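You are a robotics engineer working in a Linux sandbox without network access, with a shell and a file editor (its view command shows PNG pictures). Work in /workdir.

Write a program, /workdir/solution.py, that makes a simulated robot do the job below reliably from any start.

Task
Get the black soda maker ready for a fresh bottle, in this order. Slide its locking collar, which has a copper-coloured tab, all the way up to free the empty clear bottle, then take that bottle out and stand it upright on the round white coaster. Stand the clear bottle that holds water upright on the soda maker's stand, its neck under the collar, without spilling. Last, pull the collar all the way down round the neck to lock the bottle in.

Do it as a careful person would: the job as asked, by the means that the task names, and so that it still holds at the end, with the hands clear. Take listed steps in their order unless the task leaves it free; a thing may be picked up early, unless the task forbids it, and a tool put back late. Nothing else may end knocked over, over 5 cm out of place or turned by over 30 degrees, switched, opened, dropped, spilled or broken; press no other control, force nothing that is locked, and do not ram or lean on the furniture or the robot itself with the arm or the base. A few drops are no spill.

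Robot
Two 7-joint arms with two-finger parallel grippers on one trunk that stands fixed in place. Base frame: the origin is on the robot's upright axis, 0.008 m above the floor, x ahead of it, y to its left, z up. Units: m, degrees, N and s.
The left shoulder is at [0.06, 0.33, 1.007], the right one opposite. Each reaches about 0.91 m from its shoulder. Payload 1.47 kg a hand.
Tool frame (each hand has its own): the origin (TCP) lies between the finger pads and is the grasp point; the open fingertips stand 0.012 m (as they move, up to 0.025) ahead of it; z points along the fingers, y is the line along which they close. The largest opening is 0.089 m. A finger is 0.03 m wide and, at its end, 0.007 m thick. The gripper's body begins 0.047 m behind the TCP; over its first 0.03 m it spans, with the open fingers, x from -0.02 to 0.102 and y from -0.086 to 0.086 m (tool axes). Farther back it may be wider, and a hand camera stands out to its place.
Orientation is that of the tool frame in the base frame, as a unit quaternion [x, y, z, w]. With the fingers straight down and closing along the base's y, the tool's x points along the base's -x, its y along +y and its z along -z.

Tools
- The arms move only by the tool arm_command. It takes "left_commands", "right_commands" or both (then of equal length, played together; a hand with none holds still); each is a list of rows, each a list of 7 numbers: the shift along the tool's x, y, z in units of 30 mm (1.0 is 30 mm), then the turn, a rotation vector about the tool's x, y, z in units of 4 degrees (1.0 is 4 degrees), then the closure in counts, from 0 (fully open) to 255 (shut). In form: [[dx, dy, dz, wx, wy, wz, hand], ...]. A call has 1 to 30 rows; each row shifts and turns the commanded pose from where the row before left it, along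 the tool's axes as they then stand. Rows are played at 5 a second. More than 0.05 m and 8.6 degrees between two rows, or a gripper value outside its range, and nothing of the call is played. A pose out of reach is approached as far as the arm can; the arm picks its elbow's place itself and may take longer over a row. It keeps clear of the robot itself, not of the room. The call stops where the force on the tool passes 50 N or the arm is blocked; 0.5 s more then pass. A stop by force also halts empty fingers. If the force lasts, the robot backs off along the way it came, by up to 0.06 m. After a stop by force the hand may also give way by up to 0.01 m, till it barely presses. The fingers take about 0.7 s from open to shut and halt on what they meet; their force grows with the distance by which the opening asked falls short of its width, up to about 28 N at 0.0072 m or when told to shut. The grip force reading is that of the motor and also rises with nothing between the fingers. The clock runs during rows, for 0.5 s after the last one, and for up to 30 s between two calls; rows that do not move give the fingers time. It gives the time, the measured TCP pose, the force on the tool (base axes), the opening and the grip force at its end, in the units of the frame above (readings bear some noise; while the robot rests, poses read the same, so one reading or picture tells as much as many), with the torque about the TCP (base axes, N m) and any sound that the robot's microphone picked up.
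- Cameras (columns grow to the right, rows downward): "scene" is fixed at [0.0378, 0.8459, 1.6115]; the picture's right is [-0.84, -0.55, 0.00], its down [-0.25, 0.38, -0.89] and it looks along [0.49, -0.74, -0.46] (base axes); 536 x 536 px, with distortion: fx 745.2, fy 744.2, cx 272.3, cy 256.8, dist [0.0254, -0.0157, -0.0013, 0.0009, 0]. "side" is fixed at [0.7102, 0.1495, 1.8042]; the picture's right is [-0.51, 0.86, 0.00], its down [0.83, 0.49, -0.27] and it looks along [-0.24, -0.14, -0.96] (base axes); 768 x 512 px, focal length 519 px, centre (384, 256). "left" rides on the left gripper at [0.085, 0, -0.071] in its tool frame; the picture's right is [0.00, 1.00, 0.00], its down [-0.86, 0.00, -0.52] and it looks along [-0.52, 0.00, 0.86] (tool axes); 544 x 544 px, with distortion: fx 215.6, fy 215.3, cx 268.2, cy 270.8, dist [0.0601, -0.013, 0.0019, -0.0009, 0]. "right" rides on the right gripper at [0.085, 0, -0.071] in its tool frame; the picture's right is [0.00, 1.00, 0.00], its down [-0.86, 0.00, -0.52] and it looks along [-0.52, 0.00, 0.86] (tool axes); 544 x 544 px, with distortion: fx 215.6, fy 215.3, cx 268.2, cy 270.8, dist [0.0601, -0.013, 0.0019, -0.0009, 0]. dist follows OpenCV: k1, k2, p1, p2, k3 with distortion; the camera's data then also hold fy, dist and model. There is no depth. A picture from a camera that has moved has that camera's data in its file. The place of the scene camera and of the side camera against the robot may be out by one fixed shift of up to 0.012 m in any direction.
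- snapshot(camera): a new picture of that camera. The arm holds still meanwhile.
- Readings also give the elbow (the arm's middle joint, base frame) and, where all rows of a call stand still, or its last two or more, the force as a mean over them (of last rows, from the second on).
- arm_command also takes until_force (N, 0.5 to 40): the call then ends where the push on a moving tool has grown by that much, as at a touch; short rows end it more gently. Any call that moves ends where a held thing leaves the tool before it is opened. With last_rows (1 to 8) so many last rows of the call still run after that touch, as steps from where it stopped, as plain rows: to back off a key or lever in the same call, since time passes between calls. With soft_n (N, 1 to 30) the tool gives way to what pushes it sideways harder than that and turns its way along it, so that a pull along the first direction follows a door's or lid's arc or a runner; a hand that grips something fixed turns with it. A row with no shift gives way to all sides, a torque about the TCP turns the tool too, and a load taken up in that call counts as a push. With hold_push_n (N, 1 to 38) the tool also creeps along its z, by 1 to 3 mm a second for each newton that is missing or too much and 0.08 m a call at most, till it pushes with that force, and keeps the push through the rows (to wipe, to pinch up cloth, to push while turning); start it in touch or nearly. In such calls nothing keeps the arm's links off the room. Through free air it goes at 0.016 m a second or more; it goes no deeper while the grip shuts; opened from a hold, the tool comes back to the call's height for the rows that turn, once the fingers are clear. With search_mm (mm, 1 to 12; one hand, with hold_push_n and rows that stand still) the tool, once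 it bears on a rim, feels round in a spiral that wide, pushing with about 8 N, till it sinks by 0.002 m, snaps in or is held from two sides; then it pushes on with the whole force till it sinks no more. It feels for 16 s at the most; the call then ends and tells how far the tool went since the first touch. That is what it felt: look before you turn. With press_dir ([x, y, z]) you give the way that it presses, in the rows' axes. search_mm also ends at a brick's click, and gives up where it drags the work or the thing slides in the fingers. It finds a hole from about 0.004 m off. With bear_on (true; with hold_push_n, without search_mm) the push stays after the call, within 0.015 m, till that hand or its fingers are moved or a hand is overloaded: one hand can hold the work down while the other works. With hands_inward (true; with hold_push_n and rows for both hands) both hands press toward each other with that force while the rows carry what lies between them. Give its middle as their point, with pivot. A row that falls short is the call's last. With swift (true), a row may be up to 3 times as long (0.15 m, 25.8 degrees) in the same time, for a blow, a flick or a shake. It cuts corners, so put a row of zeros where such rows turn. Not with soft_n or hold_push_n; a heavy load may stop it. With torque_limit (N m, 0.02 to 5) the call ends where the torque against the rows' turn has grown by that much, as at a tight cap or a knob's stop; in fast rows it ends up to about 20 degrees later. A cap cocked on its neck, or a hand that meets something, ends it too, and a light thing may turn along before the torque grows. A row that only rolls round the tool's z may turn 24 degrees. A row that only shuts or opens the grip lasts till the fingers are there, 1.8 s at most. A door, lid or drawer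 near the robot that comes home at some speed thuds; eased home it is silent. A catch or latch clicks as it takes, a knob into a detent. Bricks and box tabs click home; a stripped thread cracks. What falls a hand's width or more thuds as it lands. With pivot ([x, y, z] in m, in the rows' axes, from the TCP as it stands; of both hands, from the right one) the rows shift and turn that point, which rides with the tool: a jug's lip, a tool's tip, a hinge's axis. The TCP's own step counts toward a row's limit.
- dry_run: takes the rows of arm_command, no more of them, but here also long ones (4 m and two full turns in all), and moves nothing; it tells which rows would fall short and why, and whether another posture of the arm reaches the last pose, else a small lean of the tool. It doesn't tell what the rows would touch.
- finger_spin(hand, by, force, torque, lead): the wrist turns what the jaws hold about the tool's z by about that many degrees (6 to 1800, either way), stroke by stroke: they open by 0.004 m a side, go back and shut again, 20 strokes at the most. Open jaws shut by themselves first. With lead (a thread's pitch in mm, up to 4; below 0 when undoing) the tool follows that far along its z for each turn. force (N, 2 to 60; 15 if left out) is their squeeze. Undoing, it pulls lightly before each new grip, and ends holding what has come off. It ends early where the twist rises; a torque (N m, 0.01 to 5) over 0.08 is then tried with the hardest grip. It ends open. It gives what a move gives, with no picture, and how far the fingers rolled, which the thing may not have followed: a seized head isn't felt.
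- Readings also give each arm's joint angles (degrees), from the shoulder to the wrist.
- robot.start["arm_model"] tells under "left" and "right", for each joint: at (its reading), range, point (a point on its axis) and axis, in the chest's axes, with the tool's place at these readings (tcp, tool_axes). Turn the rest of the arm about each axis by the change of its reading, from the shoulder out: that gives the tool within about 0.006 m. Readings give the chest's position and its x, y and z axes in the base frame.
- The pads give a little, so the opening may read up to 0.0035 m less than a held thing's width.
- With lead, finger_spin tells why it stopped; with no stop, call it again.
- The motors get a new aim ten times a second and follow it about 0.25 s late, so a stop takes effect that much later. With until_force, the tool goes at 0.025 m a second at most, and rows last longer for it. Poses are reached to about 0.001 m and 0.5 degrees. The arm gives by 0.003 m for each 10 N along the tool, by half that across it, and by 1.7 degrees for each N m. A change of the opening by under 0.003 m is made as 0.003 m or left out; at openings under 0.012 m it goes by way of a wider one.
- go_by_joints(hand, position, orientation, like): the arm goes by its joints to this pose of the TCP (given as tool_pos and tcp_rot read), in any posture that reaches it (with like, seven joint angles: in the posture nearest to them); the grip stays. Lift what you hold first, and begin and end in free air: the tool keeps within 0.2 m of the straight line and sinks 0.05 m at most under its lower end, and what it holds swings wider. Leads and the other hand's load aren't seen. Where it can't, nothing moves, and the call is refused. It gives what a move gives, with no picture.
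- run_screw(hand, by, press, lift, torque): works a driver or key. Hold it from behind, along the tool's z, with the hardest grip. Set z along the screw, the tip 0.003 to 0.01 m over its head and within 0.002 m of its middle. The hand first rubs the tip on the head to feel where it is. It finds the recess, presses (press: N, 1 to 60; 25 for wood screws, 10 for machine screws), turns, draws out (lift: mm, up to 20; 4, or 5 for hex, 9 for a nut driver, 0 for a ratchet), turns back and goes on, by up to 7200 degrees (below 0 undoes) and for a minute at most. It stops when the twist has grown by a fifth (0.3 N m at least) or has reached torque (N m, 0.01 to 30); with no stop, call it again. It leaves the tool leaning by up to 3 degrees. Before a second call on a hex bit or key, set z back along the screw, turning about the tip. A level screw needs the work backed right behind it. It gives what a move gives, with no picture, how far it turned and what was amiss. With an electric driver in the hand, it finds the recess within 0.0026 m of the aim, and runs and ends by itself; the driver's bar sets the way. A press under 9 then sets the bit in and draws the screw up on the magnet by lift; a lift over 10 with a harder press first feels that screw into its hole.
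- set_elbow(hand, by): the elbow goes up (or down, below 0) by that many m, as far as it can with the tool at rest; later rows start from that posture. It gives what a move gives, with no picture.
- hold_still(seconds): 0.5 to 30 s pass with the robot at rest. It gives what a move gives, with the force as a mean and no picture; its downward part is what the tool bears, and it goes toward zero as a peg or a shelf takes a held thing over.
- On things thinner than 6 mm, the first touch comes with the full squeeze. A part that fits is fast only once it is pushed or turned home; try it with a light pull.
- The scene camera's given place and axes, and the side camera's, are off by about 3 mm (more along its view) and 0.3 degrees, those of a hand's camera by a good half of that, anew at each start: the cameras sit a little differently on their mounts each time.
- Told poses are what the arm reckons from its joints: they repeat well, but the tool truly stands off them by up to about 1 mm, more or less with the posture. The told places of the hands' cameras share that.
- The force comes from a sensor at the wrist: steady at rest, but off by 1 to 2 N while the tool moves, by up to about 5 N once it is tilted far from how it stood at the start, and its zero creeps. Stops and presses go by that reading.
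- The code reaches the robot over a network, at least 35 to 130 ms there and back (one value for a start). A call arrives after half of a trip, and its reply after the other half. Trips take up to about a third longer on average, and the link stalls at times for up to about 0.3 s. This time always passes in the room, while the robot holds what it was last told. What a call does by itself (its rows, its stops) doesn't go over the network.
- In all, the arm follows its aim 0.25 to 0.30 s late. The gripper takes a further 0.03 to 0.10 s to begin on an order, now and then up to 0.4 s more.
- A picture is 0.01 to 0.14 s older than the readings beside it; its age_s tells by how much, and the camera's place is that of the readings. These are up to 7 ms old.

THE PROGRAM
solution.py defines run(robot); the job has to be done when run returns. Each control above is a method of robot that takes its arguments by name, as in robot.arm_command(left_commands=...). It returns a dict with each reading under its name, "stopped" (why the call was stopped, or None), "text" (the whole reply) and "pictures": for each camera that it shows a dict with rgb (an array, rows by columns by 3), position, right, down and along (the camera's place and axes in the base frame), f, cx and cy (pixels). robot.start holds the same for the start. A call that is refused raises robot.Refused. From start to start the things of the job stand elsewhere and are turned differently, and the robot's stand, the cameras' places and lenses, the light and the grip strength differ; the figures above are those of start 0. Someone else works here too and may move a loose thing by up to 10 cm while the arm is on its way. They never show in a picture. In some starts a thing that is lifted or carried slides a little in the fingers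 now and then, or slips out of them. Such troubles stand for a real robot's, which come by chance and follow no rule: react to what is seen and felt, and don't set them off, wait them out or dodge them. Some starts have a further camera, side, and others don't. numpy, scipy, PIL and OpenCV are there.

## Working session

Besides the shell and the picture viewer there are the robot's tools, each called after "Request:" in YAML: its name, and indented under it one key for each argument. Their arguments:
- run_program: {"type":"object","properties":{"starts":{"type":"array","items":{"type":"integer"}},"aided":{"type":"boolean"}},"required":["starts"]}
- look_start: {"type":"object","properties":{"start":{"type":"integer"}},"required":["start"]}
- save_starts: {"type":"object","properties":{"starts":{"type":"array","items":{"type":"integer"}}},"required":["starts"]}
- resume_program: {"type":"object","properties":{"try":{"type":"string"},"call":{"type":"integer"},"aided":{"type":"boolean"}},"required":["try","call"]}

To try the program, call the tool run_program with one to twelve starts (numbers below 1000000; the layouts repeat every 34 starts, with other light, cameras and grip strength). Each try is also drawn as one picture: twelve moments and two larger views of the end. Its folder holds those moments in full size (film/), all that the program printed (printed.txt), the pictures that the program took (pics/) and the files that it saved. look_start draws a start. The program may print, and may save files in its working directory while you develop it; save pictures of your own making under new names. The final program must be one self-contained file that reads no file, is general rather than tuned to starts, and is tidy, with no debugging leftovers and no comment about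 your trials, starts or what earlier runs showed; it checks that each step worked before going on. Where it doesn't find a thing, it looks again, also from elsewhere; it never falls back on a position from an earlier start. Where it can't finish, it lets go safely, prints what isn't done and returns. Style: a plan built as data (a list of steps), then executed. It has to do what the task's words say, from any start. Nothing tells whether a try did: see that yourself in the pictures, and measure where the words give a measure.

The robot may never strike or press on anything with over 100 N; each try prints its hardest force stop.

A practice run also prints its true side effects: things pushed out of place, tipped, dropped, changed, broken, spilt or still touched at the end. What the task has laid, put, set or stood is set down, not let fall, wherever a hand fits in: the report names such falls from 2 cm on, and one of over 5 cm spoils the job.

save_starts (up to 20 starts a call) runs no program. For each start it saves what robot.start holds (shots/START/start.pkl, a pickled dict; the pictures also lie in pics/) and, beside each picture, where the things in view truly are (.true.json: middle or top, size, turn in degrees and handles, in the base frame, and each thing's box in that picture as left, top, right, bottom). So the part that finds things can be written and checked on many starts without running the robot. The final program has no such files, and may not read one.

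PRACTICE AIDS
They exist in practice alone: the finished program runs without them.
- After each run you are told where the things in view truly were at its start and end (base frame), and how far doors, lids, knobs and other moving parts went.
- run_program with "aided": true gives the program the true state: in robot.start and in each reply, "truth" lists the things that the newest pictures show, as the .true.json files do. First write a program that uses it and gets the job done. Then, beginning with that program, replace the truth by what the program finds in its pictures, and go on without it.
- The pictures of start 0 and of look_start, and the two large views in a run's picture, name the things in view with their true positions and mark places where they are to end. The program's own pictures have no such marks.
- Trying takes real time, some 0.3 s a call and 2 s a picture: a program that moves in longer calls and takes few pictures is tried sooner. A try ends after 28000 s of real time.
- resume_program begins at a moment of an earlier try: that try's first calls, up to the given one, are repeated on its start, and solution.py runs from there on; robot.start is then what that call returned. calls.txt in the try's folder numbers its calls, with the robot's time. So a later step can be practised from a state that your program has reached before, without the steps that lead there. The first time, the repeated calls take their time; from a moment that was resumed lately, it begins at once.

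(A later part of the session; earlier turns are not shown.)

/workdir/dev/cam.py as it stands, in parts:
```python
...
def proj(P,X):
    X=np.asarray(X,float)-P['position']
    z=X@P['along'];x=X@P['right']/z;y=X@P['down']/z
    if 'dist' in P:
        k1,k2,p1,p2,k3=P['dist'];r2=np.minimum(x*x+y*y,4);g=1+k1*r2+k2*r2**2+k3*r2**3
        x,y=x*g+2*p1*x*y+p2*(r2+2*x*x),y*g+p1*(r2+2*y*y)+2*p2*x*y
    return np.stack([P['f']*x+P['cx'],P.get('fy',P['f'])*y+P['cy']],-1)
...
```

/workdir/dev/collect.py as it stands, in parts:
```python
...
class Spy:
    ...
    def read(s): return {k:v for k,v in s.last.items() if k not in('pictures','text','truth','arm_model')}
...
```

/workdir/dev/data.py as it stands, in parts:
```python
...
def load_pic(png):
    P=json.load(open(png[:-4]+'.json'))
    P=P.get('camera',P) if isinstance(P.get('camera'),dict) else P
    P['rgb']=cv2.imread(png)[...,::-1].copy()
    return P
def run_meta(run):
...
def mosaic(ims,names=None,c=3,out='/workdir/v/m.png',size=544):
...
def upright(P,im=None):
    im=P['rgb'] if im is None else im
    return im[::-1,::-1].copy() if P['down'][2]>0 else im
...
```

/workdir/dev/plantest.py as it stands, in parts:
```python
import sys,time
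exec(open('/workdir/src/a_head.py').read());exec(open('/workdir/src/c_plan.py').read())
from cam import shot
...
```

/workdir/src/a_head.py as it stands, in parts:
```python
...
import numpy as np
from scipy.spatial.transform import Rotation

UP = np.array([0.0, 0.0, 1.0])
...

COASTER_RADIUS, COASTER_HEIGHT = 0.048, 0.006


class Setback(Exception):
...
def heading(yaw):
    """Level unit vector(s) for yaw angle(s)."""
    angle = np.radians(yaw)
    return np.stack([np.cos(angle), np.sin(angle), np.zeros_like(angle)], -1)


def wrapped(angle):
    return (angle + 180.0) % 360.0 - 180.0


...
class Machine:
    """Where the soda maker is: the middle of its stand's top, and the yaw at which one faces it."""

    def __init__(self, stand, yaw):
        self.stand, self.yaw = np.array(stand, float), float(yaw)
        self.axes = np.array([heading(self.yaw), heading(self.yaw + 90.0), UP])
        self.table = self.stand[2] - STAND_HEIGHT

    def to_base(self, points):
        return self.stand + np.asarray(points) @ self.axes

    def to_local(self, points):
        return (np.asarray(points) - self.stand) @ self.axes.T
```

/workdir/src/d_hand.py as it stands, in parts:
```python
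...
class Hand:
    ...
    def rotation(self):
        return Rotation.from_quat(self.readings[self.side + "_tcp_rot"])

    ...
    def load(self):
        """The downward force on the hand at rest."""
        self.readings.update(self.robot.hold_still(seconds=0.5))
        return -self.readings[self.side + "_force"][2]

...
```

```bash
cd /workdir && for s in 3 19; do echo == $s; grep -v '^ *$' runs/008_start$s/printed.txt | awk '/^TAB/{n++} n>=2' | sed 's/ M \[[^]]*\]//; s/ q \[[^]]*\]//; s/stopped in row/STOP/; s/the force on the tool changed.*//' | cut -c1-200 | head -24; done; grep -h 'END\|SLIP\|MOVED\|SETBACK N' runs/008_start*/printed.txt | cut -c1-40 | tr '\n' ';'
```

```text
== 3
TAB Stance(side='left', bend=1) 0.0
   dry every row is in reach
   arm_ l 127.8 [0.5746, 0.0807, 1.1069] [ 6.3 40.2  0.2] F [-0.3, -0.5, -0.3] w 0.0888 0.0  ['stops so far: 1']
   pic 52 left tab look [([0.577, -0.106], 0.778, 0), ([0.734, 0.099], 0.792, 0)] [[0.578, -0.105]] [0.0]
   arm_ l 130.2 [0.6067, 0.0843, 1.102] [ 6.2  0.3 -0.1] F [0.0, -0.7, 0.2] w 0.0888 0.1  ['stops so far: 1']
   pic 53 left tab near [([0.577, -0.106], 0.778, 0), ([0.734, 0.099], 0.792, 0)] [[0.578, -0.105]] [0.0]
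   arm_ l 132.2 [0.6067, 0.0841, 1.1022] [ 6.1  0.5 -0.1] F [0.2, -0.5, -0.1] w 0.0 22.8  ['stops so far: 1']
   arm_ l 135.7 [0.6629, 0.0908, 1.1009] [ 6.1  0.3 -0.1] F [-0.2, -0.6, 0.0] w 0.0 22.9 STOP 12 (left hand): 
SETBACK STOP 12 (left hand): 
TAB Stance(side='left', bend=1) 0.0
   dry every row is in reach
   arm_ l 138.0 [0.5751, 0.0811, 1.1077] [ 6.3 40.   0.5] F [0.2, 0.1, -0.1] w 0.0 22.6  ['stops so far: 1']
   pic 54 left tab look [([0.577, -0.106], 0.778, 0), ([0.734, 0.099], 0.792, 0)] [[0.578, -0.105]] [0.0]
   arm_ l 140.3 [0.6062, 0.0844, 1.1021] [5.8 0.  0. ] F [-0.1, -0.6, -0.1] w 0.0 22.6  ['stops so far: 1']
   pic 55 left tab near [([0.577, -0.106], 0.778, 0), ([0.734, 0.099], 0.792, 0)] [[0.578, -0.105]] [0.0]
   arm_ l 141.6 [0.6064, 0.0847, 1.1021] [5.8 0.  0. ] F [-0.1, -0.6, 0.1] w 0.0 22.6  ['stops so far: 1']
   arm_ l 145.0 [0.6629, 0.0913, 1.1019] [5.8 0.  0. ] F [-0.5, -1.0, 0.1] w 0.0 23.0 STOP 12 (left hand): 
SETBACK STOP 12 (left hand): 
TAB Stance(side='left', bend=1) 0.0
   dry every row is in reach
   arm_ l 147.3 [0.5743, 0.0811, 1.1082] [ 6.2 39.9  0.3] F [-0.1, -0.4, -0.2] w 0.0 22.8  ['stops so far: 1']
   pic 56 left tab look [([0.577, -0.106], 0.778, 0), ([0.734, 0.099], 0.792, 0)] [[0.578, -0.105]] [0.0]
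   arm_ l 149.8 [0.6066, 0.0846, 1.1023] [ 6.2 -0.   0.1] F [0.0, -0.9, 0.0] w 0.0 22.3  ['stops so far: 1']
   pic 57 left tab near [([0.577, -0.106], 0.778, 0), ([0.734, 0.099], 0.792, 0)] [[0.578, -0.105]] [0.0]
== 19
TAB Stance(side='right', bend=1) 0.0
   arm_ l 154.3 [0.3612, 0.2199, 1.1605] [-0.1 49.8  0.1] F [-0.2, 0.9, -0.1] w 0.0887 0.1  ['stops so far: 1']
   go_b l 155.4 [0.3599, 0.2198, 1.1598] [ 0.  49.8  0.3] F [-0.2, 0.7, 0.0] w 0.0887 0.1  ['stops so far: 1']
   dry every row is in reach
   arm_ r 157.8 [0.5657, -0.072, 1.096] [-5.2 40.2  0.1] F [-0.1, 0.6, -0.4] w 0.0884 0.1  ['stops so far: 1']
   pic 72 right tab look [([0.559, -0.234], 0.768, 0), ([0.719, -0.087], 0.782, 0)] [[0.557, -0.234]] [0.0001]
   arm_ r 160.1 [0.5968, -0.0752, 1.0925] [-4.9  0.2  0.1] F [-0.1, 1.0, -0.3] w 0.0884 0.0  ['stops so far: 1']
   pic 73 right tab near [([0.559, -0.234], 0.768, 0), ([0.719, -0.087], 0.782, 0)] [[0.557, -0.234]] [0.0001]
   arm_ r 161.9 [0.5975, -0.0755, 1.0918] [-4.9  0.2  0.1] F [-0.1, 1.0, -0.2] w 0.0 21.2  ['stops so far: 1']
   arm_ r 164.9 [0.646, -0.0798, 1.092] [-4.9  0.2  0.1] F [-0.2, 0.9, -0.1] w 0.0 21.0 STOP 12 (right hand): 
SETBACK STOP 12 (right hand): 
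TAB Stance(side='right', bend=1) 0.0
   dry every row is in reach
   arm_ r 167.2 [0.5659, -0.0722, 1.0968] [-4.9 39.8  0.3] F [0.0, 0.5, -0.2] w 0.0 21.1  ['stops so far: 1']
   pic 74 right tab look [([0.559, -0.234], 0.768, 0), ([0.719, -0.087], 0.782, 0)] [[0.557, -0.234]] [0.0001]
   arm_ r 169.4 [0.5972, -0.0746, 1.0914] [-5.1 -0.1  0.2] F [-0.3, 1.0, -0.2] w 0.0 21.5  ['stops so far: 1']
   pic 75 right tab near [([0.559, -0.234], 0.768, 0), ([0.719, -0.087], 0.782, 0)] [[0.557, -0.234]] [0.0001]
   arm_ r 170.7 [0.5974, -0.0748, 1.0918] [-5.2 -0.1  0.2] F [-0.2, 0.9, -0.3] w 0.0 21.3  ['stops so far: 1']
   arm_ r 173.7 [0.6462, -0.0799, 1.0926] [-5.2  0.   0.2] F [-1.4, 0.6, -0.4] w 0.0 21.1 STOP 12 (right hand): 
SETBACK STOP 12 (right hand): 
TAB Stance(side='right', bend=1) 0.0
   dry every row is in reach
   arm_ r 175.9 [0.5658, -0.0717, 1.0959] [-4.8 39.6 -0.3] F [0.0, 0.6, -0.3] w 0.0 21.0  ['stops so far: 1']
   pic 76 right tab look [([0.559, -0.234], 0.768, 0), ([0.719, -0.087], 0.782, 0)] [[0.557, -0.234]] [0.0001]
END 6 0.2258 -0.2;END 12 0.2611999999999999 5.5;END 6 0.26750000000000007 -3.0;END 6 0.22609999999999986 -0.8;END 12 0.26159999999999994 5.4;END 6 0.2256999999999999 0.2;END 12 0.22589999999999988 0.3;END 20 0.26139999999999997 7.3;END 6 0.22539999999999993 0.8;END 12 0.2256999999999999 0.6;END 20 0.26349999999999996 8.0;END 6 0.2758999999999999 0.4;END 12 0.26739999999999997 -0.6;END 6 0.22509999999999986 0.1;END 12 0.22530000000000006 0.2;END 20 0.2630999999999999 5.5;END 6 0.2750999999999999 0.2;END 12 0.2670999999999999 -0.7;END 6 0.22520000000000007 0.3;END 12 0.22560000000000002 4.2;END 20 0.2702 6.0;END 6 0.22530000000000006 0.9;END 12 0.23089999999999988 1.0;END 20 0.2610999999999999 8.4;END 6 0.22499999999999987 -1.1;END 12 0.26049999999999995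 2.8;END 6 0.2259 0.1;END 12 0.22609999999999997 4.0;END 20 0.26550000000000007 5.8;END 6 0.27859999999999996 -0.0;END 12 0.26849999999999996 -2.6;END 6 0.22540000000000004 0.2;END 12 0.2259 2.5;END 20 0.26659999999999995 7.7;END 6 0.2932999999999999 -0.0;END 12 0.26879999999999993 -0.7;END 6 0.2268 1.9;END 12 0.22729999999999995 1.8;END 20 0.26239999999999986 8.9;END 6 0.22519999999999996 -1.2;END 12 0.2257999999999999 -1.1;END 20 0.2611 8.2;
```

```bash
cd /workdir && cat > dev/log.sh <<'E'
#!/bin/bash
# usage: log.sh run from to
grep -v '^ *$' /workdir/runs/$1/printed.txt | sed "s/ q \[[^]]*\]//; s/stopped in row/STOP/; s/(\(left\|right\) hand): the force on the tool changed.*//; s/\['stops so far: [0-9]*'\]//" | cut -c1-${4:-170} | sed -n "$2,$3p"
E
chmod +x dev/log.sh; dev/log.sh 008_start3 17 36; echo; dev/log.sh 008_start28 17 36; python3 - <<'E'
import sys;sys.path.insert(0,'dev')
from data import *
for s in (3,28,19,17,18):
    print(s,[(m['tag'],t['top']) for m in run_meta(f'008_start{s}') for t in m['truth'] if 'stand' in t['name'] and m['tag'].startswith('tab')][:5])
E
```

```text
   arm_ l 18.9 [0.6627, 0.0914, 1.0174] [ 6.   0.3 -0.1] F [-0.7, -0.9, -0.3] M [0.09, 0.04, 0.11] w 0.0 22.0 STOP 8 
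   hold l 19.9 [0.6627, 0.0914, 1.0174] [ 5.9  0.2 -0.1] F [0.0, -0.9, -0.2] M [0.09, 0.0, 0.1] w 0.0 21.6  
END 6 0.22540000000000004 0.2
STIFF
TOP Stance(side='right', bend=1) 10.0
   dry every row is in reach
   arm_ r 24.2 [0.7184, 0.0944, 1.2372] [16.  25.3 -0.1] F [1.8, -0.5, -0.5] M [0.06, 0.04, 0.14] w 0.0 22.6  
   arm_ r 27.9 [0.7174, 0.0939, 1.2136] [16.  25.3 -0.1] F [1.8, -0.5, 0.6] M [0.04, 0.02, 0.12] w 0.0 22.5 STOP 16 
   arm_ r 31.1 [0.7165, 0.0935, 1.2126] [16.5 21.4  0.9] F [2.0, -0.1, 0.4] M [0.05, 0.01, 0.14] w 0.0 21.9 STOP 10 (right hand): the arm was blocked; the commanded pose 
   arm_ l 32.9 [0.662, 0.0921, 1.0179] [ 5.9  0.5 -0.2] F [-1.7, 0.7, -4.5] M [0.08, -0.02, 0.05] w 0.0 21.9 STOP 6 
   hold l 34.0 [0.6625, 0.0916, 1.0178] [ 5.9  0.5 -0.2] F [-1.0, 0.9, -2.5] M [0.07, -0.05, 0.07] w 0.0 21.9  
END 12 0.2259 2.5
   arm_ l 40.3 [0.6625, 0.0928, 1.0586] [6.  0.2 0.2] F [-1.1, 1.1, -7.4] M [0.03, 0.11, 0.19] w 0.0 22.2 STOP 28 
   hold l 41.3 [0.6623, 0.0922, 1.058] [6.3 0.  0. ] F [-1.5, 1.5, -7.7] M [0.05, 0.11, 0.15] w 0.0 21.8  
END 20 0.26659999999999995 7.7
   arm_ l 43.1 [0.6167, 0.0854, 1.0517] [ 5.9 -0.5 -0.1] F [0.0, -0.6, 0.0] M [0.09, 0.01, 0.11] w 0.0 22.9  
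   arm_ r 44.7 [0.6218, 0.0664, 1.2668] [16.4 24.5  0.2] F [1.6, -0.4, -0.6] M [0.06, 0.01, 0.12] w 0.0 22.2  
   arm_ r 48.2 [0.3598, -0.2205, 1.1615] [ 0.3 49.6  0. ] F [0.9, 0.7, 0.1] M [-0.08, 0.1, -0.05] w 0.0888 0.1  
   go_b r 49.0 [0.3601, -0.2203, 1.1596] [ 0.1 49.8 -0.1] F [0.9, 0.6, -0.3] M [-0.06, 0.07, -0.04] w 0.0888 0.0  
   arm_ l 50.8 [0.6169, 0.0857, 1.0513] [ 5.9 -0.5 -0.1] F [0.2, -0.7, -0.1] M [0.08, -0.01, 0.12] w 0.0888 0.1  

   hold r 19.6 [0.7075, -0.0215, 1.0118] [ 6.2  0.  -0.1] F [0.4, -0.5, -0.1] M [0.03, 0.05, 0.07] w 0.0 21.9  
END 6 0.2259 0.1
STIFF
TOP Stance(side='left', bend=1) -15.0
   dry every row is in reach
   arm_ l 23.6 [0.7642, -0.0107, 1.2337] [-9.  25.1 -0.2] F [-0.4, -0.4, 0.4] M [0.06, 0.04, 0.07] w 0.0 19.0  
   arm_ l 27.2 [0.7636, -0.0107, 1.2087] [-8.8 25.  -0.1] F [-0.7, -0.5, 1.3] M [0.08, 0.05, 0.09] w 0.0 19.1 STOP 15 
   arm_ l 30.3 [0.762, -0.0102, 1.2078] [-9.2 21.  -0.7] F [-0.5, -0.6, 0.9] M [0.07, 0.08, 0.08] w 0.0 19.0 STOP 10 (left hand): the arm was blocked; the commanded pose 
   arm_ r 32.2 [0.707, -0.0217, 1.0121] [ 6.3  0.5 -0.3] F [0.1, -0.8, -4.4] M [0.02, 0.09, 0.09] w 0.0 21.8 STOP 7 
   hold r 33.2 [0.7071, -0.0216, 1.012] [6.2 0.3 0. ] F [0.4, -0.4, -4.0] M [-0.01, 0.09, 0.09] w 0.0 22.1  
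END 12 0.22609999999999997 4.0
   arm_ r 39.3 [0.7071, -0.0217, 1.0515] [ 5.9  0.2 -0.1] F [-0.5, -0.2, -6.4] M [0.01, 0.02, 0.05] w 0.0 21.9 STOP 28 
   hold r 40.4 [0.7071, -0.0216, 1.0511] [ 5.8 -0.3  0.1] F [-1.4, -2.3, -5.8] M [0.03, 0.11, 0.05] w 0.0 22.3  
END 20 0.26550000000000007 5.8
   arm_ r 42.0 [0.6615, -0.0255, 1.0443] [ 5.9 -0.6  0.1] F [0.6, -0.6, -0.2] M [0.0, -0.02, 0.07] w 0.0 18.8  
   arm_ l 43.7 [0.6634, 0.0044, 1.2605] [-9.1 24.9 -0.1] F [-0.4, -0.5, 0.5] M [0.06, 0.06, 0.07] w 0.0 19.0  
   arm_ l 46.9 [0.3599, 0.2208, 1.1619] [-0.3 50.  -0.4] F [-0.2, -0.4, 0.3] M [0.06, 0.01, 0.03] w 0.0889 0.0  
   go_b l 47.6 [0.3602, 0.2206, 1.1601] [ 0.1 50.1 -0.1] F [-0.4, -0.8, 0.2] M [0.1, -0.01, 0.09] w 0.0889 0.1  
   arm_ r 49.4 [0.6621, -0.0258, 1.0443] [ 5.9 -0.7  0. ] F [0.4, -0.7, 0.1] M [0.02, 0.03, 0.09] w 0.0889 0.1  
   pic 8 right tab after [([0.772, -0.015], 0.786, 0), ([0.71, 0.232], 0.766, 0)] [[0.612, -0.154]] [0.0]
3 [('tab look', [0.734, 0.099, 0.792]), ('tab near', [0.734, 0.099, 0.792]), ('tab after', [0.725, 0.1, 0.792]), ('tab done', [0.725, 0.1, 0.792]), ('tab look', [0.725, 0.1, 0.792])]
28 [('tab look', [0.779, -0.014, 0.786]), ('tab near', [0.779, -0.014, 0.786]), ('tab after', [0.772, -0.015, 0.786]), ('tab done', [0.772, -0.015, 0.786]), ('tab look', [0.772, -0.015, 0.786])]
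19 [('tab look', [0.725, -0.086, 0.782]), ('tab near', [0.725, -0.086, 0.782]), ('tab after', [0.709, -0.085, 0.782]), ('tab done', [0.709, -0.085, 0.782]), ('tab look', [0.709, -0.085, 0.782])]
17 [('tab look', [0.753, -0.112, 0.799]), ('tab near', [0.753, -0.112, 0.799]), ('tab after', [0.748, -0.112, 0.799]), ('tab done', [0.748, -0.112, 0.799]), ('tab look', [0.748, -0.112, 0.799])]
18 [('tab look', [0.727, -0.096, 0.798]), ('tab near', [0.727, -0.096, 0.798]), ('tab after', [0.722, -0.097, 0.798]), ('tab done', [0.722, -0.097, 0.798]), ('tab look', [0.722, -0.097, 0.798])]
```

```bash
cd /workdir && cat >> dev/data.py <<'E'

def states(run):
    """meta entries with running truth state"""
    meta=run_meta(run);K={}
    for m in meta:
        T=m['truth'] or []
        for t in T:
            if 'stand' in t['name']:K['S']=np.array(t['top']);K['yaw']=t['yaw']+90
            if 'collar' in t['name']:K['lift']=0.036-t['now']
            if 'coaster' in t['name']:K['co']=np.array([*t['centre'][:2],t['foot_top_z'][1]])
        bs=[np.array([*t['centre'][:2],t['foot_top_z'][0]]) for t in T if t['name']=='soda bottle']
        if 'empty' not in K:
            bs.sort(key=lambda b:np.linalg.norm(b-K['S']));K['empty'],K['full']=bs[0],bs[-1]
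        elif len(bs)==2:
            d=lambda a,b:np.linalg.norm(a-K['empty'])**.5+np.linalg.norm(b-K['full'])**.5
            K['empty'],K['full']=bs if d(*bs)<d(*bs[::-1]) else bs[::-1]
        elif bs:
            n=m['tag'].split()[0]
            if n not in('empty','full') or np.linalg.norm(K['empty' if n=='full' else 'full']-bs[0])<0.005:n=min(('empty','full'),key=lambda n:np.linalg.norm(K[n]-bs[0]))
            K[n]=bs[0]
        m['K']=dict(K);m['run']=run
    return meta
RUNS=sorted(os.path.basename(os.path.dirname(f)) for f in glob.glob('/workdir/runs/*/meta.pkl') if os.path.basename(os.path.dirname(f))[:3] not in('006','007'))
E
cat > /tmp/a.py <<'E'
import sys;sys.path.insert(0,'/workdir/dev')
from data import *;from cam import proj
ims=[];nm=[]
for run,i in [('005_start1',18),('005_start1',35),('005_start1',48),('005_start1',32),('005_start7',6),('008_start10',53),('005_start24',52),('008_start17',42+5),('008_start3',30)]:
    m=states(run)[i];P=load_pic(m['png']);K=m['K']
    for k in('position','right','down','along'):P[k]=np.array(P[k])
    near=np.linalg.norm(P['position']-K['S']-[0,0,.27])<0.24
    uv=proj(P,K['S']+np.array([[0,0,.22 if near else -0.02],[0,0,.41]]));c=uv.mean(0);r=max(np.linalg.norm(uv[0]-uv[1])*0.6,95 if near else 0)
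    s=544/(2*r);im=cv2.warpAffine(P['rgb'],np.array([[s,0,272-s*c[0]],[0,s,272-s*c[1]]]),(544,544),flags=cv2.INTER_CUBIC)
    ims.append(upright(P,(255*(im/255)**0.6).astype(np.uint8)));nm.append(f"{run} {i} {m['cam']}")
mosaic(ims,nm,size=480)
E
python3 /tmp/a.py
```

```text
(no output)
```

View /workdir/v/m.png

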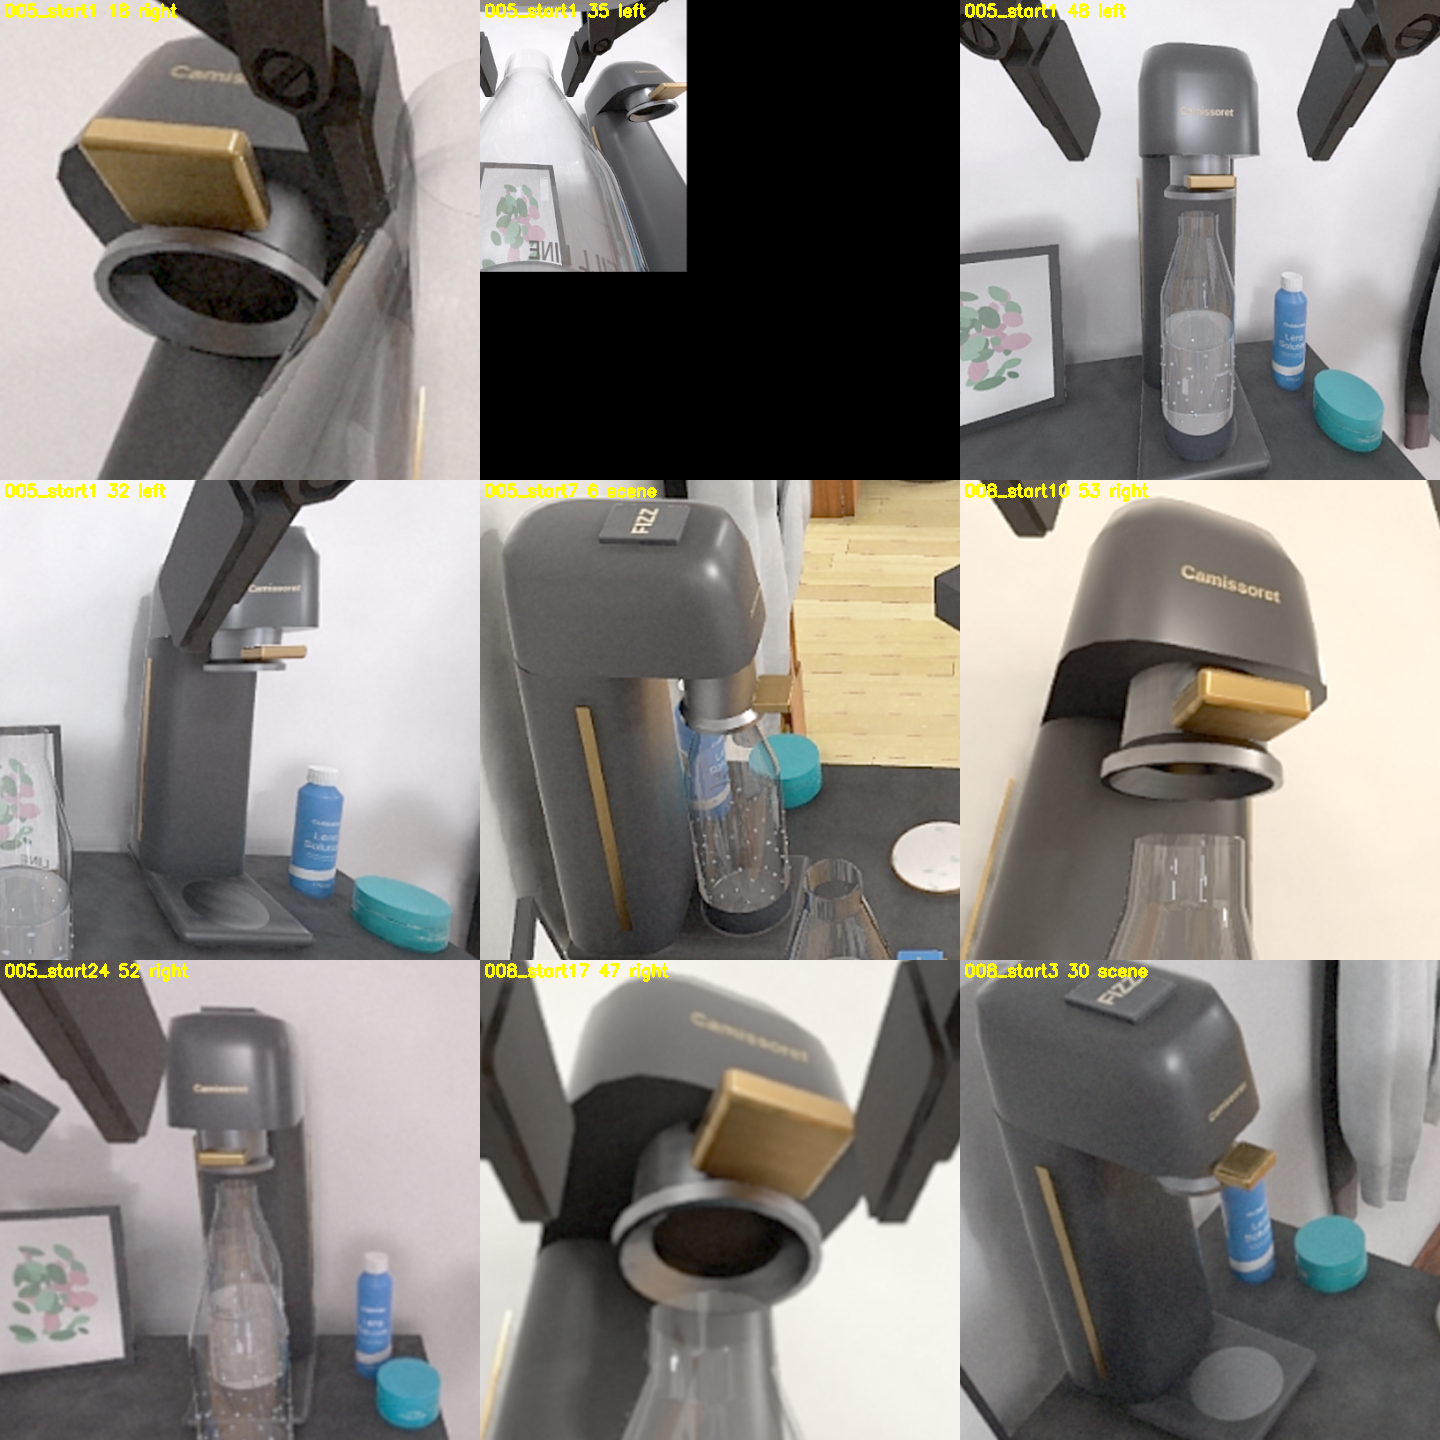

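```bash
cd /workdir && cat > src/b_vision.py <<'E'
# ---------------------------------------------------------------- pictures and outlines

class View:
    """A picture with its camera."""

    def __init__(self, picture):
        self.eye = np.array(picture["position"], float)
        self.axes = np.array([picture[name] for name in ("right", "down", "along")], float)
        self.focal = np.array([picture["f"], picture.get("fy", picture["f"])])
        self.centre = np.array([picture["cx"], picture["cy"]])
        self.distortion = picture.get("dist", [0.0] * 5)
        self.rgb = np.array(picture["rgb"], np.float32)
        self.clear = np.ones(self.rgb.shape[:2], np.float32)        # 0 where the camera's own hand is in the way
        self.edge_maps = {}

    def project(self, points):
        x, y, depth = np.moveaxis((points - self.eye) @ self.axes.T, -1, 0)
        depth = np.maximum(depth, 0.45 * np.hypot(x, y) + 1e-9)
        x, y = x / depth, y / depth
        k1, k2, p1, p2, k3 = self.distortion
        r2 = x * x + y * y
        gain = 1.0 + r2 * (k1 + r2 * (k2 + r2 * k3)) + 2.0 * (p1 * y + p2 * x)
        return np.stack([x * gain + p2 * r2, y * gain + p1 * r2], -1) * self.focal + self.centre

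    def ray(self, pixel):
        (fx, fy), (cx, cy) = self.focal, self.centre
        matrix = np.array([[fx, 0.0, cx], [0.0, fy, cy], [0.0, 0.0, 1.0]])
        flat = cv2.undistortPoints(np.array([[pixel]], float), matrix, np.array(self.distortion, float))
        return unit(np.append(flat.ravel(), 1.0) @ self.axes)

    def edge_map(self, blur):
        """Edges as vectors at twice the angle of their normals, so that clutter cancels out in a blur."""
        if blur not in self.edge_maps:
            smooth = cv2.GaussianBlur(self.rgb, (0, 0), 0.6)
            dx, dy = (cv2.Scharr(smooth, -1, *order, scale=1 / 32) for order in ((1, 0), (0, 1)))
            parts = np.dstack([part.mean(-1) for part in (dx * dx - dy * dy, 2 * dx * dy, dx * dx + dy * dy)])
            around = cv2.dilate(cv2.GaussianBlur(parts[..., 2], (0, 0), 0.8), np.ones((3, 3)))
            edges = parts[..., :2] / (around[..., None] + FAINT_EDGE ** 2)
            self.edge_maps[blur] = cv2.GaussianBlur(edges * self.clear[..., None], (0, 0), blur)
        return self.edge_maps[blur]


def sample(image, pixels):
    """An image's values at an array of pixels; 0 outside it."""
    grid = np.float32(pixels).reshape(len(pixels), -1, 2)
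    return cv2.remap(image, grid, None, cv2.INTER_LINEAR).reshape(pixels.shape[:-1] + image.shape[2:])


class Solid:
    """A convex part of a thing: a rounded rectangle, stacked at (height, inset) levels."""

    def __init__(self, front, back, half_width, corner, levels, clear=False, slides=False):
        self.clear, self.slides = clear, slides
        centres = [(back - corner, 1), (front + corner, 1), (front + corner, -1), (back - corner, -1)]
        hull = ConvexHull([np.array([x, side * (half_width - corner), height])
                           + (corner - inset) * heading(90.0 * quarter + angle)
                           for height, inset in levels for quarter, (x, side) in enumerate(centres)
                           for angle in np.linspace(0.0, 90.0, 9 if corner else 1)])
        self.planes = np.unique(hull.equations.round(6), axis=0)
        pieces = []
        for face, opposite in product(range(len(hull.simplices)), range(3)):
            other = hull.neighbors[face, opposite]
            normals = hull.equations[[face, other], :3]
            if face < other and normals[0] @ normals[1] < 0.9999:
                a, b = hull.points[np.delete(hull.simplices[face], opposite)]
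                count = int(np.linalg.norm(b - a) / 0.006) + 1
                pieces += [(a + (b - a) * (i + 0.5) / count, (b - a) / count, normals) for i in range(count)]
        self.points, self.spans, self.normals = (np.array(column) for column in zip(*pieces))
        self.sharp = self.normals.prod(1).sum(-1) < 0.5

    def edges(self, eye):
        """Middles and spans of the pieces of edge that show from the eye."""
        facing = np.einsum("nkj,nj->nk", self.normals, eye - self.points) > 0
        shown = (facing[:, 0] != facing[:, 1]) | (self.sharp & (facing[:, 0] | self.clear))
        return self.points[shown], self.spans[shown]

    def hides(self, points, eye):
        outside = points @ self.planes[:, :3].T + self.planes[:, 3] + 0.0005
        rate = (eye - points) @ self.planes[:, :3].T + 1e-12
        enters, leaves = np.where(rate < 0, -outside / rate, 0.0).max(1), np.where(rate > 0, -outside / rate, 1.0).min(1)
        return (enters < leaves) & (not self.clear)


def round_solid(*levels, **kind):
    """A solid of (height, radius) levels."""
    widest = max(radius for _, radius in levels)
    return Solid(-widest, widest, widest, widest, [(height, widest - radius) for height, radius in levels], **kind)


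class Outline:
    """The edges of a thing that show in a view. A thing's place is (x, y, z, yaw, lift of its sliding parts)."""

    def __init__(self, shape, place, view):
        self.view = view
        eye = Machine(place).to_local(view.eye)
        edges = [solid.edges(eye - solid.slides * place[4] * UP) for solid in shape]
        points, spans = (np.vstack(column) for column in zip(*edges))
        slides = np.repeat([solid.slides * UP for solid in shape], [len(edge[0]) for edge in edges], 0)
        shown = ~np.any([solid.hides(points + (slides - solid.slides * UP) * place[4], eye - solid.slides * place[4] * UP)
                         for solid in shape], 0)
        self.points, self.slides = points, slides
        pixels = self.pixels(place)
        along = self.pixels(place, spans / 2) - self.pixels(place, -spans / 2)
        lengths = np.linalg.norm(along, axis=1)
        kept = shown & (sample(view.clear, pixels) > 0.99) & (lengths > 0.1)
        self.share = kept.sum() / shown.sum()
        self.points, self.slides, self.lengths = points[kept], slides[kept], np.minimum(lengths[kept], 8.0)
        self.along = along[kept] / lengths[kept, None]
        self.across = self.along[:, ::-1] * [1.0, -1.0]

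    def positions(self, place, offsets=0.0):
        return Machine(place).to_base(self.points + offsets + self.slides * place[4])

    def pixels(self, place, offsets=0.0):
        return self.view.project(self.positions(place, offsets))
E
python3 - <<'E'
s=open('/workdir/src/a_head.py').read()
s=s.replace('from scipy.spatial.transform','from scipy.spatial import ConvexHull\nfrom scipy.spatial.transform')
s=s.replace('''def wrapped(''','''def unit(vector):
    return vector / np.linalg.norm(vector)


def wrapped(''')
s=s.replace('''    """Where the soda maker is: the middle of its stand's top, and the yaw at which one faces it."""

    def __init__(self, stand, yaw):
        self.stand, self.yaw = np.array(stand, float), float(yaw)
''','''    """The soda maker's place: the middle of its stand's top, the yaw at which one faces it, its collar's lift."""

    def __init__(self, place):
        self.place = np.array(place, float)
        self.stand, self.yaw, self.lift = self.place[:3], self.place[3], self.place[4]
''')
s=s.replace("COASTER_RADIUS, COASTER_HEIGHT = 0.048, 0.006","COASTER_RADIUS, COASTER_HEIGHT = 0.048, 0.006\n\nFAINT_EDGE = 3.0            # grey levels per pixel")
open('/workdir/src/a_head.py','w').write(s)
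E
cat > dev/vis.py <<'E'
import sys,time;sys.path.insert(0,'/workdir/dev')
for f in ('a_head','b_vision','b2_find','c_plan'):
    import os
    if os.path.exists(f'/workdir/src/{f}.py'): exec(compile(open(f'/workdir/src/{f}.py').read(),f'/workdir/src/{f}.py','exec'))
from data import *
np.set_printoptions(precision=1,suppress=True,linewidth=200)
def view_of(m):
    P=load_pic(m['png']);v=View(P);v.P=P;v.m=m
    if m['cam'] in('left','right') and hasattr(v,'blank_hand'):
        r=m['read'];c=m['cam'];v.blank_hand(np.array(r[c+'_tool_pos']),Rotation.from_quat(r[c+'_tcp_rot']),r[c+'_grip_width'])
    return v
def true_place(m): K=m['K'];return np.array([*K['S'],K['yaw'],K['lift']])
def overlay(v,items,size=544,gam=0.6,crop=True):
    O=[(Outline(sh,pl,v),pl,col) for sh,pl,col in items]
    px=np.vstack([o.pixels(pl) for o,pl,_ in O])
    if crop and len(px)>3: c=(px.min(0)+px.max(0))/2;r=np.ptp(px,axis=0).max()*0.55
    else: c=np.array(v.rgb.shape[1::-1])/2;r=c.max()
    s=size/(2*r);A=np.array([[s,0,size/2-s*c[0]],[0,s,size/2-s*c[1]]])
    im=cv2.warpAffine(v.rgb*(0.5+0.5*v.clear[...,None])+(1-v.clear[...,None])*np.float32([0,0,60]),A,(size,size),flags=cv2.INTER_CUBIC)
    im=(255*(np.clip(im,0,255)/255)**gam).astype(np.uint8)
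    for o,pl,col in O:
        for p in o.pixels(pl)@A[:,:2].T+A[:,2]: cv2.circle(im,(int(round(p[0]*16)),int(round(p[1]*16))),14,col,-1,cv2.LINE_AA,4)
    return im[::-1,::-1].copy() if v.axes[1][2]>0 else im
E
cat > dev/model.py <<'E'
from vis import *
D0=dict(hf=-35,hb=165,hw=63,hc=35,h0=303,h1=350,i1=1,h2=380,i2=6,h3=394,i3=16,h4=400,i4=33,
 cf=55,cb=165,cw=62,cc=30,pf=-52,pw=66,pc=8,p1=-2,sf=105,sb=119,sw=65,s0=10,s1=270,
 tf=-60,tw=18,t0=240,t1=252,fr=36.5,f0=229,f1=236,kr=30,dr=45)
def model(D):
    g=type('D',(),{k:v/1000 for k,v in D.items()})
    return [Solid(g.hf,g.hb,g.hw,g.hc,[(g.h0,0),(g.h1,g.i1),(g.h2,g.i2),(g.h3,g.i3),(g.h4,min(g.i4,g.hc-.001))]),
      Solid(g.cf,g.cb,g.cw,g.cc,[(g.p1,0),(g.h0+.002,0)]),Solid(g.pf,g.cb,g.pw,g.pc,[(-.02,0),(g.p1,0)]),
      Solid(g.sf,g.sb,g.sw,0,[(g.s0,0),(g.s1,0)]),
      Solid(g.tf,-.02,g.tw,0,[(g.t0,0),(g.t1,0)],slides=True),round_solid((g.f0,g.fr),(g.f1,g.fr),slides=True),
      round_solid((g.f1-.002,g.kr),(.31,g.kr),slides=True)]
if __name__=='__main__':
    import json
    D=json.load(open('/tmp/D.json')) if os.path.exists('/tmp/D.json') else D0
    t=time.time();M=model(D);print(time.time()-t);ims=[]
    for run,i in [('005_start1',18),('005_start1',48),('005_start7',6),('008_start10',53),('005_start1',7),('008_start3',30)]:
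        m=states(run)[i];v=view_of(m);ims.append(overlay(v,[(M,true_place(m),(255,0,0))]))
    mosaic(ims)
E
python3 dev/model.py
```

```text
0.043288469314575195
```

View /workdir/v/m.png

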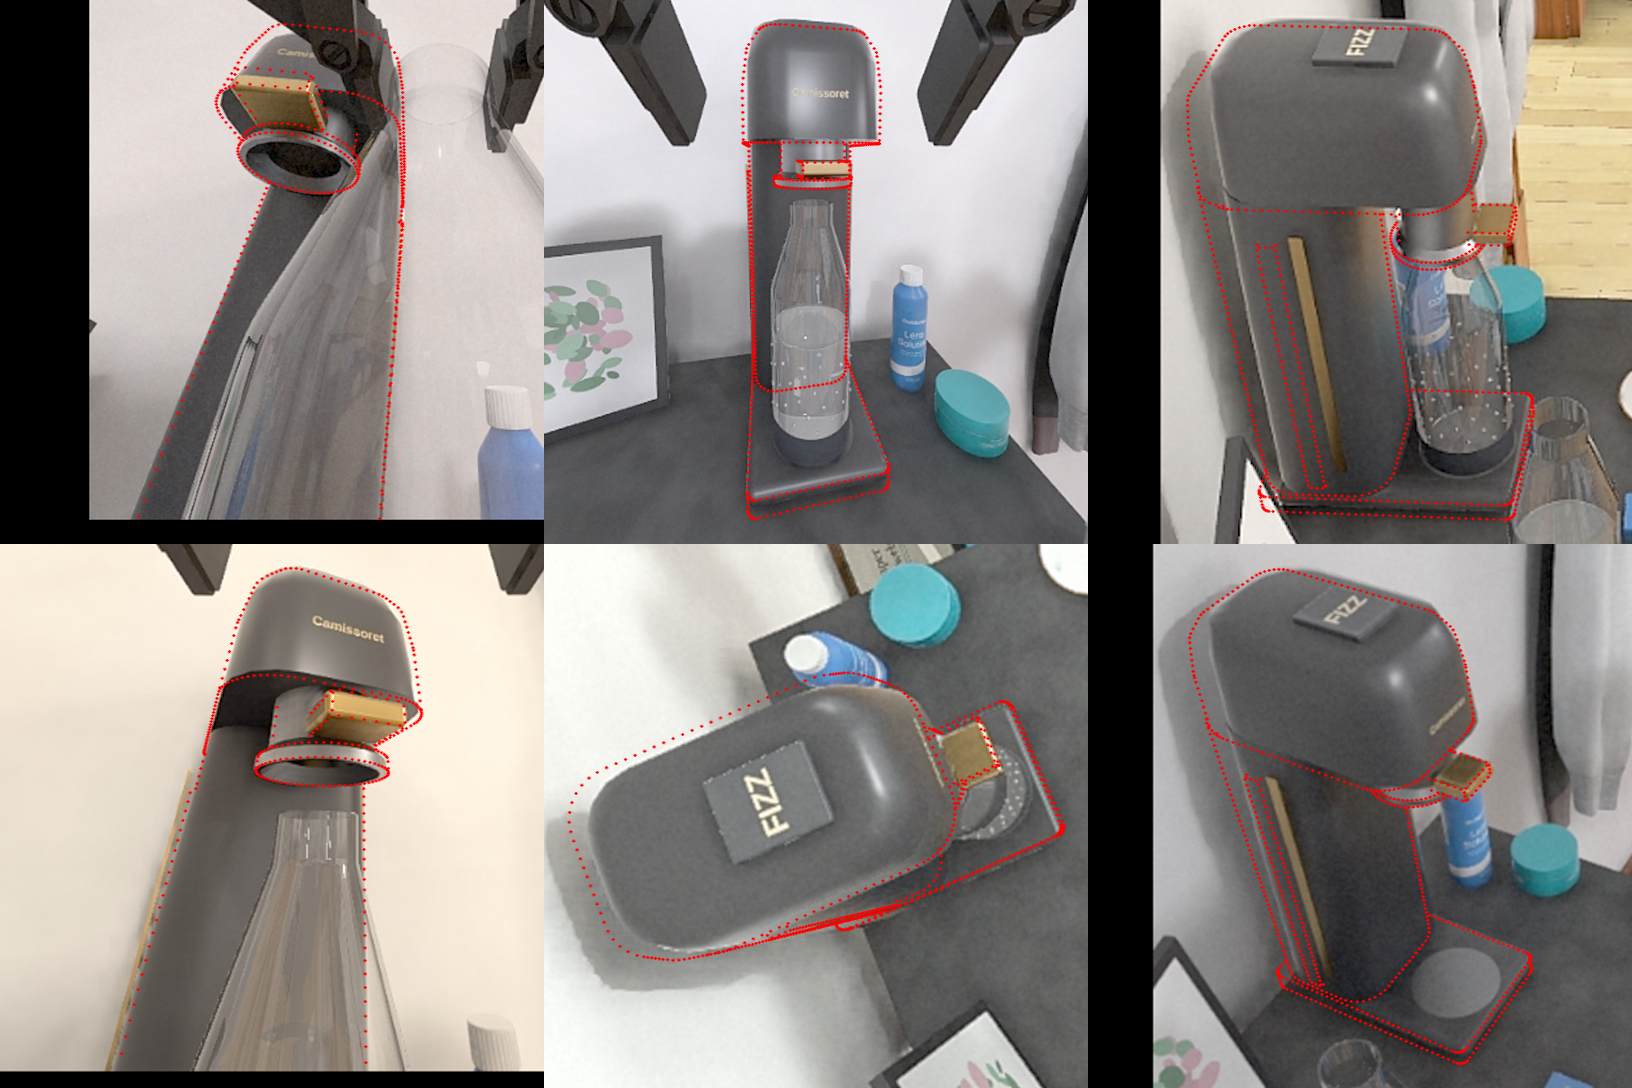

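```bash
cd /workdir && python3 - <<'E'
s=open('src/b_vision.py').read()
s=s.replace('''    def edge_map(self''','''    def blank_hand(self, position, rotation, width):
        """Leave out the part of the picture that the camera's own palm and fingers fill."""
        inner = width / 2 - 0.002
        palm = [(-0.020, 0.030), (-0.090, 0.090), (-0.060, -0.047)]
        parts = [list(product(*palm))]
        for side in (-1.0, 1.0):
            joints = [(inner, inner + 0.012, 0.027 - 1.6 * width ** 2), (inner, inner + 0.024, -0.025),
                      (inner, inner + 0.055, -0.060)]
            parts += [[(x, side * y, z) for x in (-0.017, 0.017) for *ys, z in link for y in ys]
                      for link in zip(joints, joints[1:])]
        for corners in parts:
            pixels = self.project(position + rotation.apply(corners))
            cv2.fillConvexPoly(self.clear, cv2.convexHull(np.int32(pixels)), 0.0)

    def edge_map(self''')
s+='''
    def look_across(self, place, reach):
        """Note the picture's edges within reach (pixels) to either side of each piece."""
        steps = np.arange(-reach - 1.0, reach + 1.1, 0.5)
        self.origins = self.pixels(place)
        lines = self.origins[:, None] + steps[:, None] * self.across[:, None]
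        colours = np.mean([sample(self.view.rgb, lines + shift * self.along[:, None]) for shift in range(-2, 3)], 0)
        slopes = np.sqrt(((colours[:, 2:] - colours[:, :-2]) ** 2).mean(-1))
        before, here, after = slopes[:, :-2], slopes[:, 1:-1], slopes[:, 2:]
        peaks = (here > before) & (here >= after) & (sample(self.view.clear, lines[:, 2:-2]) > 0.99)
        self.offsets = steps[2:-2] + 0.25 * peaks * (after - before) / np.maximum(2 * here - before - after, 1e-6)
        self.strengths = peaks * here ** 2 / (here * here.max(1, keepdims=True) + FAINT_EDGE ** 2)

    def match(self, place, width):
        """For each piece, the way across to the likeliest of the noted edges, and how likely that is."""
        ways = self.offsets - ((self.pixels(place) - self.origins) * self.across).sum(1, keepdims=True)
        likelihoods = self.strengths * np.exp(-0.5 * (ways / width) ** 2)
        best = np.arange(len(ways)), likelihoods.argmax(1)
        return ways[best], likelihoods[best]


def fit(shape, guess, views, leeway, widths=(4.0, 2.0, 1.2)):
    """The place near the guess where the shape's outline lies on edges, and the share of it that does.

    leeway tells how far each number of the guess may be out; 0 keeps it.
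    """
    place, steps = np.array(guess, float), np.diag(leeway)[np.flatnonzero(leeway)]
    change = np.zeros(len(steps))
    for width in widths:
        outlines = [outline for view in views if len((outline := Outline(shape, place, view)).points)]
        if not outlines:
            return place, 0.0
        for outline in outlines:
            outline.look_across(place, np.ceil(2.5 * width))
        lengths = np.concatenate([outline.lengths for outline in outlines])
        rates = np.hstack([[((outline.pixels(place + 0.01 * step) - outline.origins) * outline.across).sum(1) * 100
                            for step in steps] for outline in outlines])
        for _ in range(6):
            ways, likelihoods = np.hstack([outline.match(place, width) for outline in outlines])
            weighted = rates * likelihoods * lengths / (20 * width ** 2)
            change += np.linalg.solve(weighted @ rates.T + np.eye(len(steps)), weighted @ ways - change)
            place = guess + change @ steps
    return place, np.average(likelihoods, weights=lengths)
'''
open('src/b_vision.py','w').write(s)
E
cat > /tmp/a.py <<'E'
import sys;sys.path.insert(0,'/workdir/dev')
from model import *
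M=model(D0);ims=[]
for run,i in [('005_start1',4),('005_start1',47),('005_start1',42)]:
    m=states(run)[i];v=view_of(m);t=time.time();p,q=fit(M,true_place(m),[v],[.01,.01,.01,5,0]);print(time.time()-t,(p-true_place(m))*[1e3,1e3,1e3,1,1e3],q);ims.append(overlay(v,[(M,p,(255,0,0))],crop=False))
mosaic(ims)
E
python3 /tmp/a.py
```

```text
0.029673337936401367 [ 7.  -6.1 -2.4 -2.4  0. ] 0.6267126198168681
0.018978595733642578 [-1.1  1.1 -0.8  2.2  0. ] 0.605652508851202
0.012742042541503906 [-2.8 -3.3  2.6  1.8  0. ] 0.5842491069374027
```

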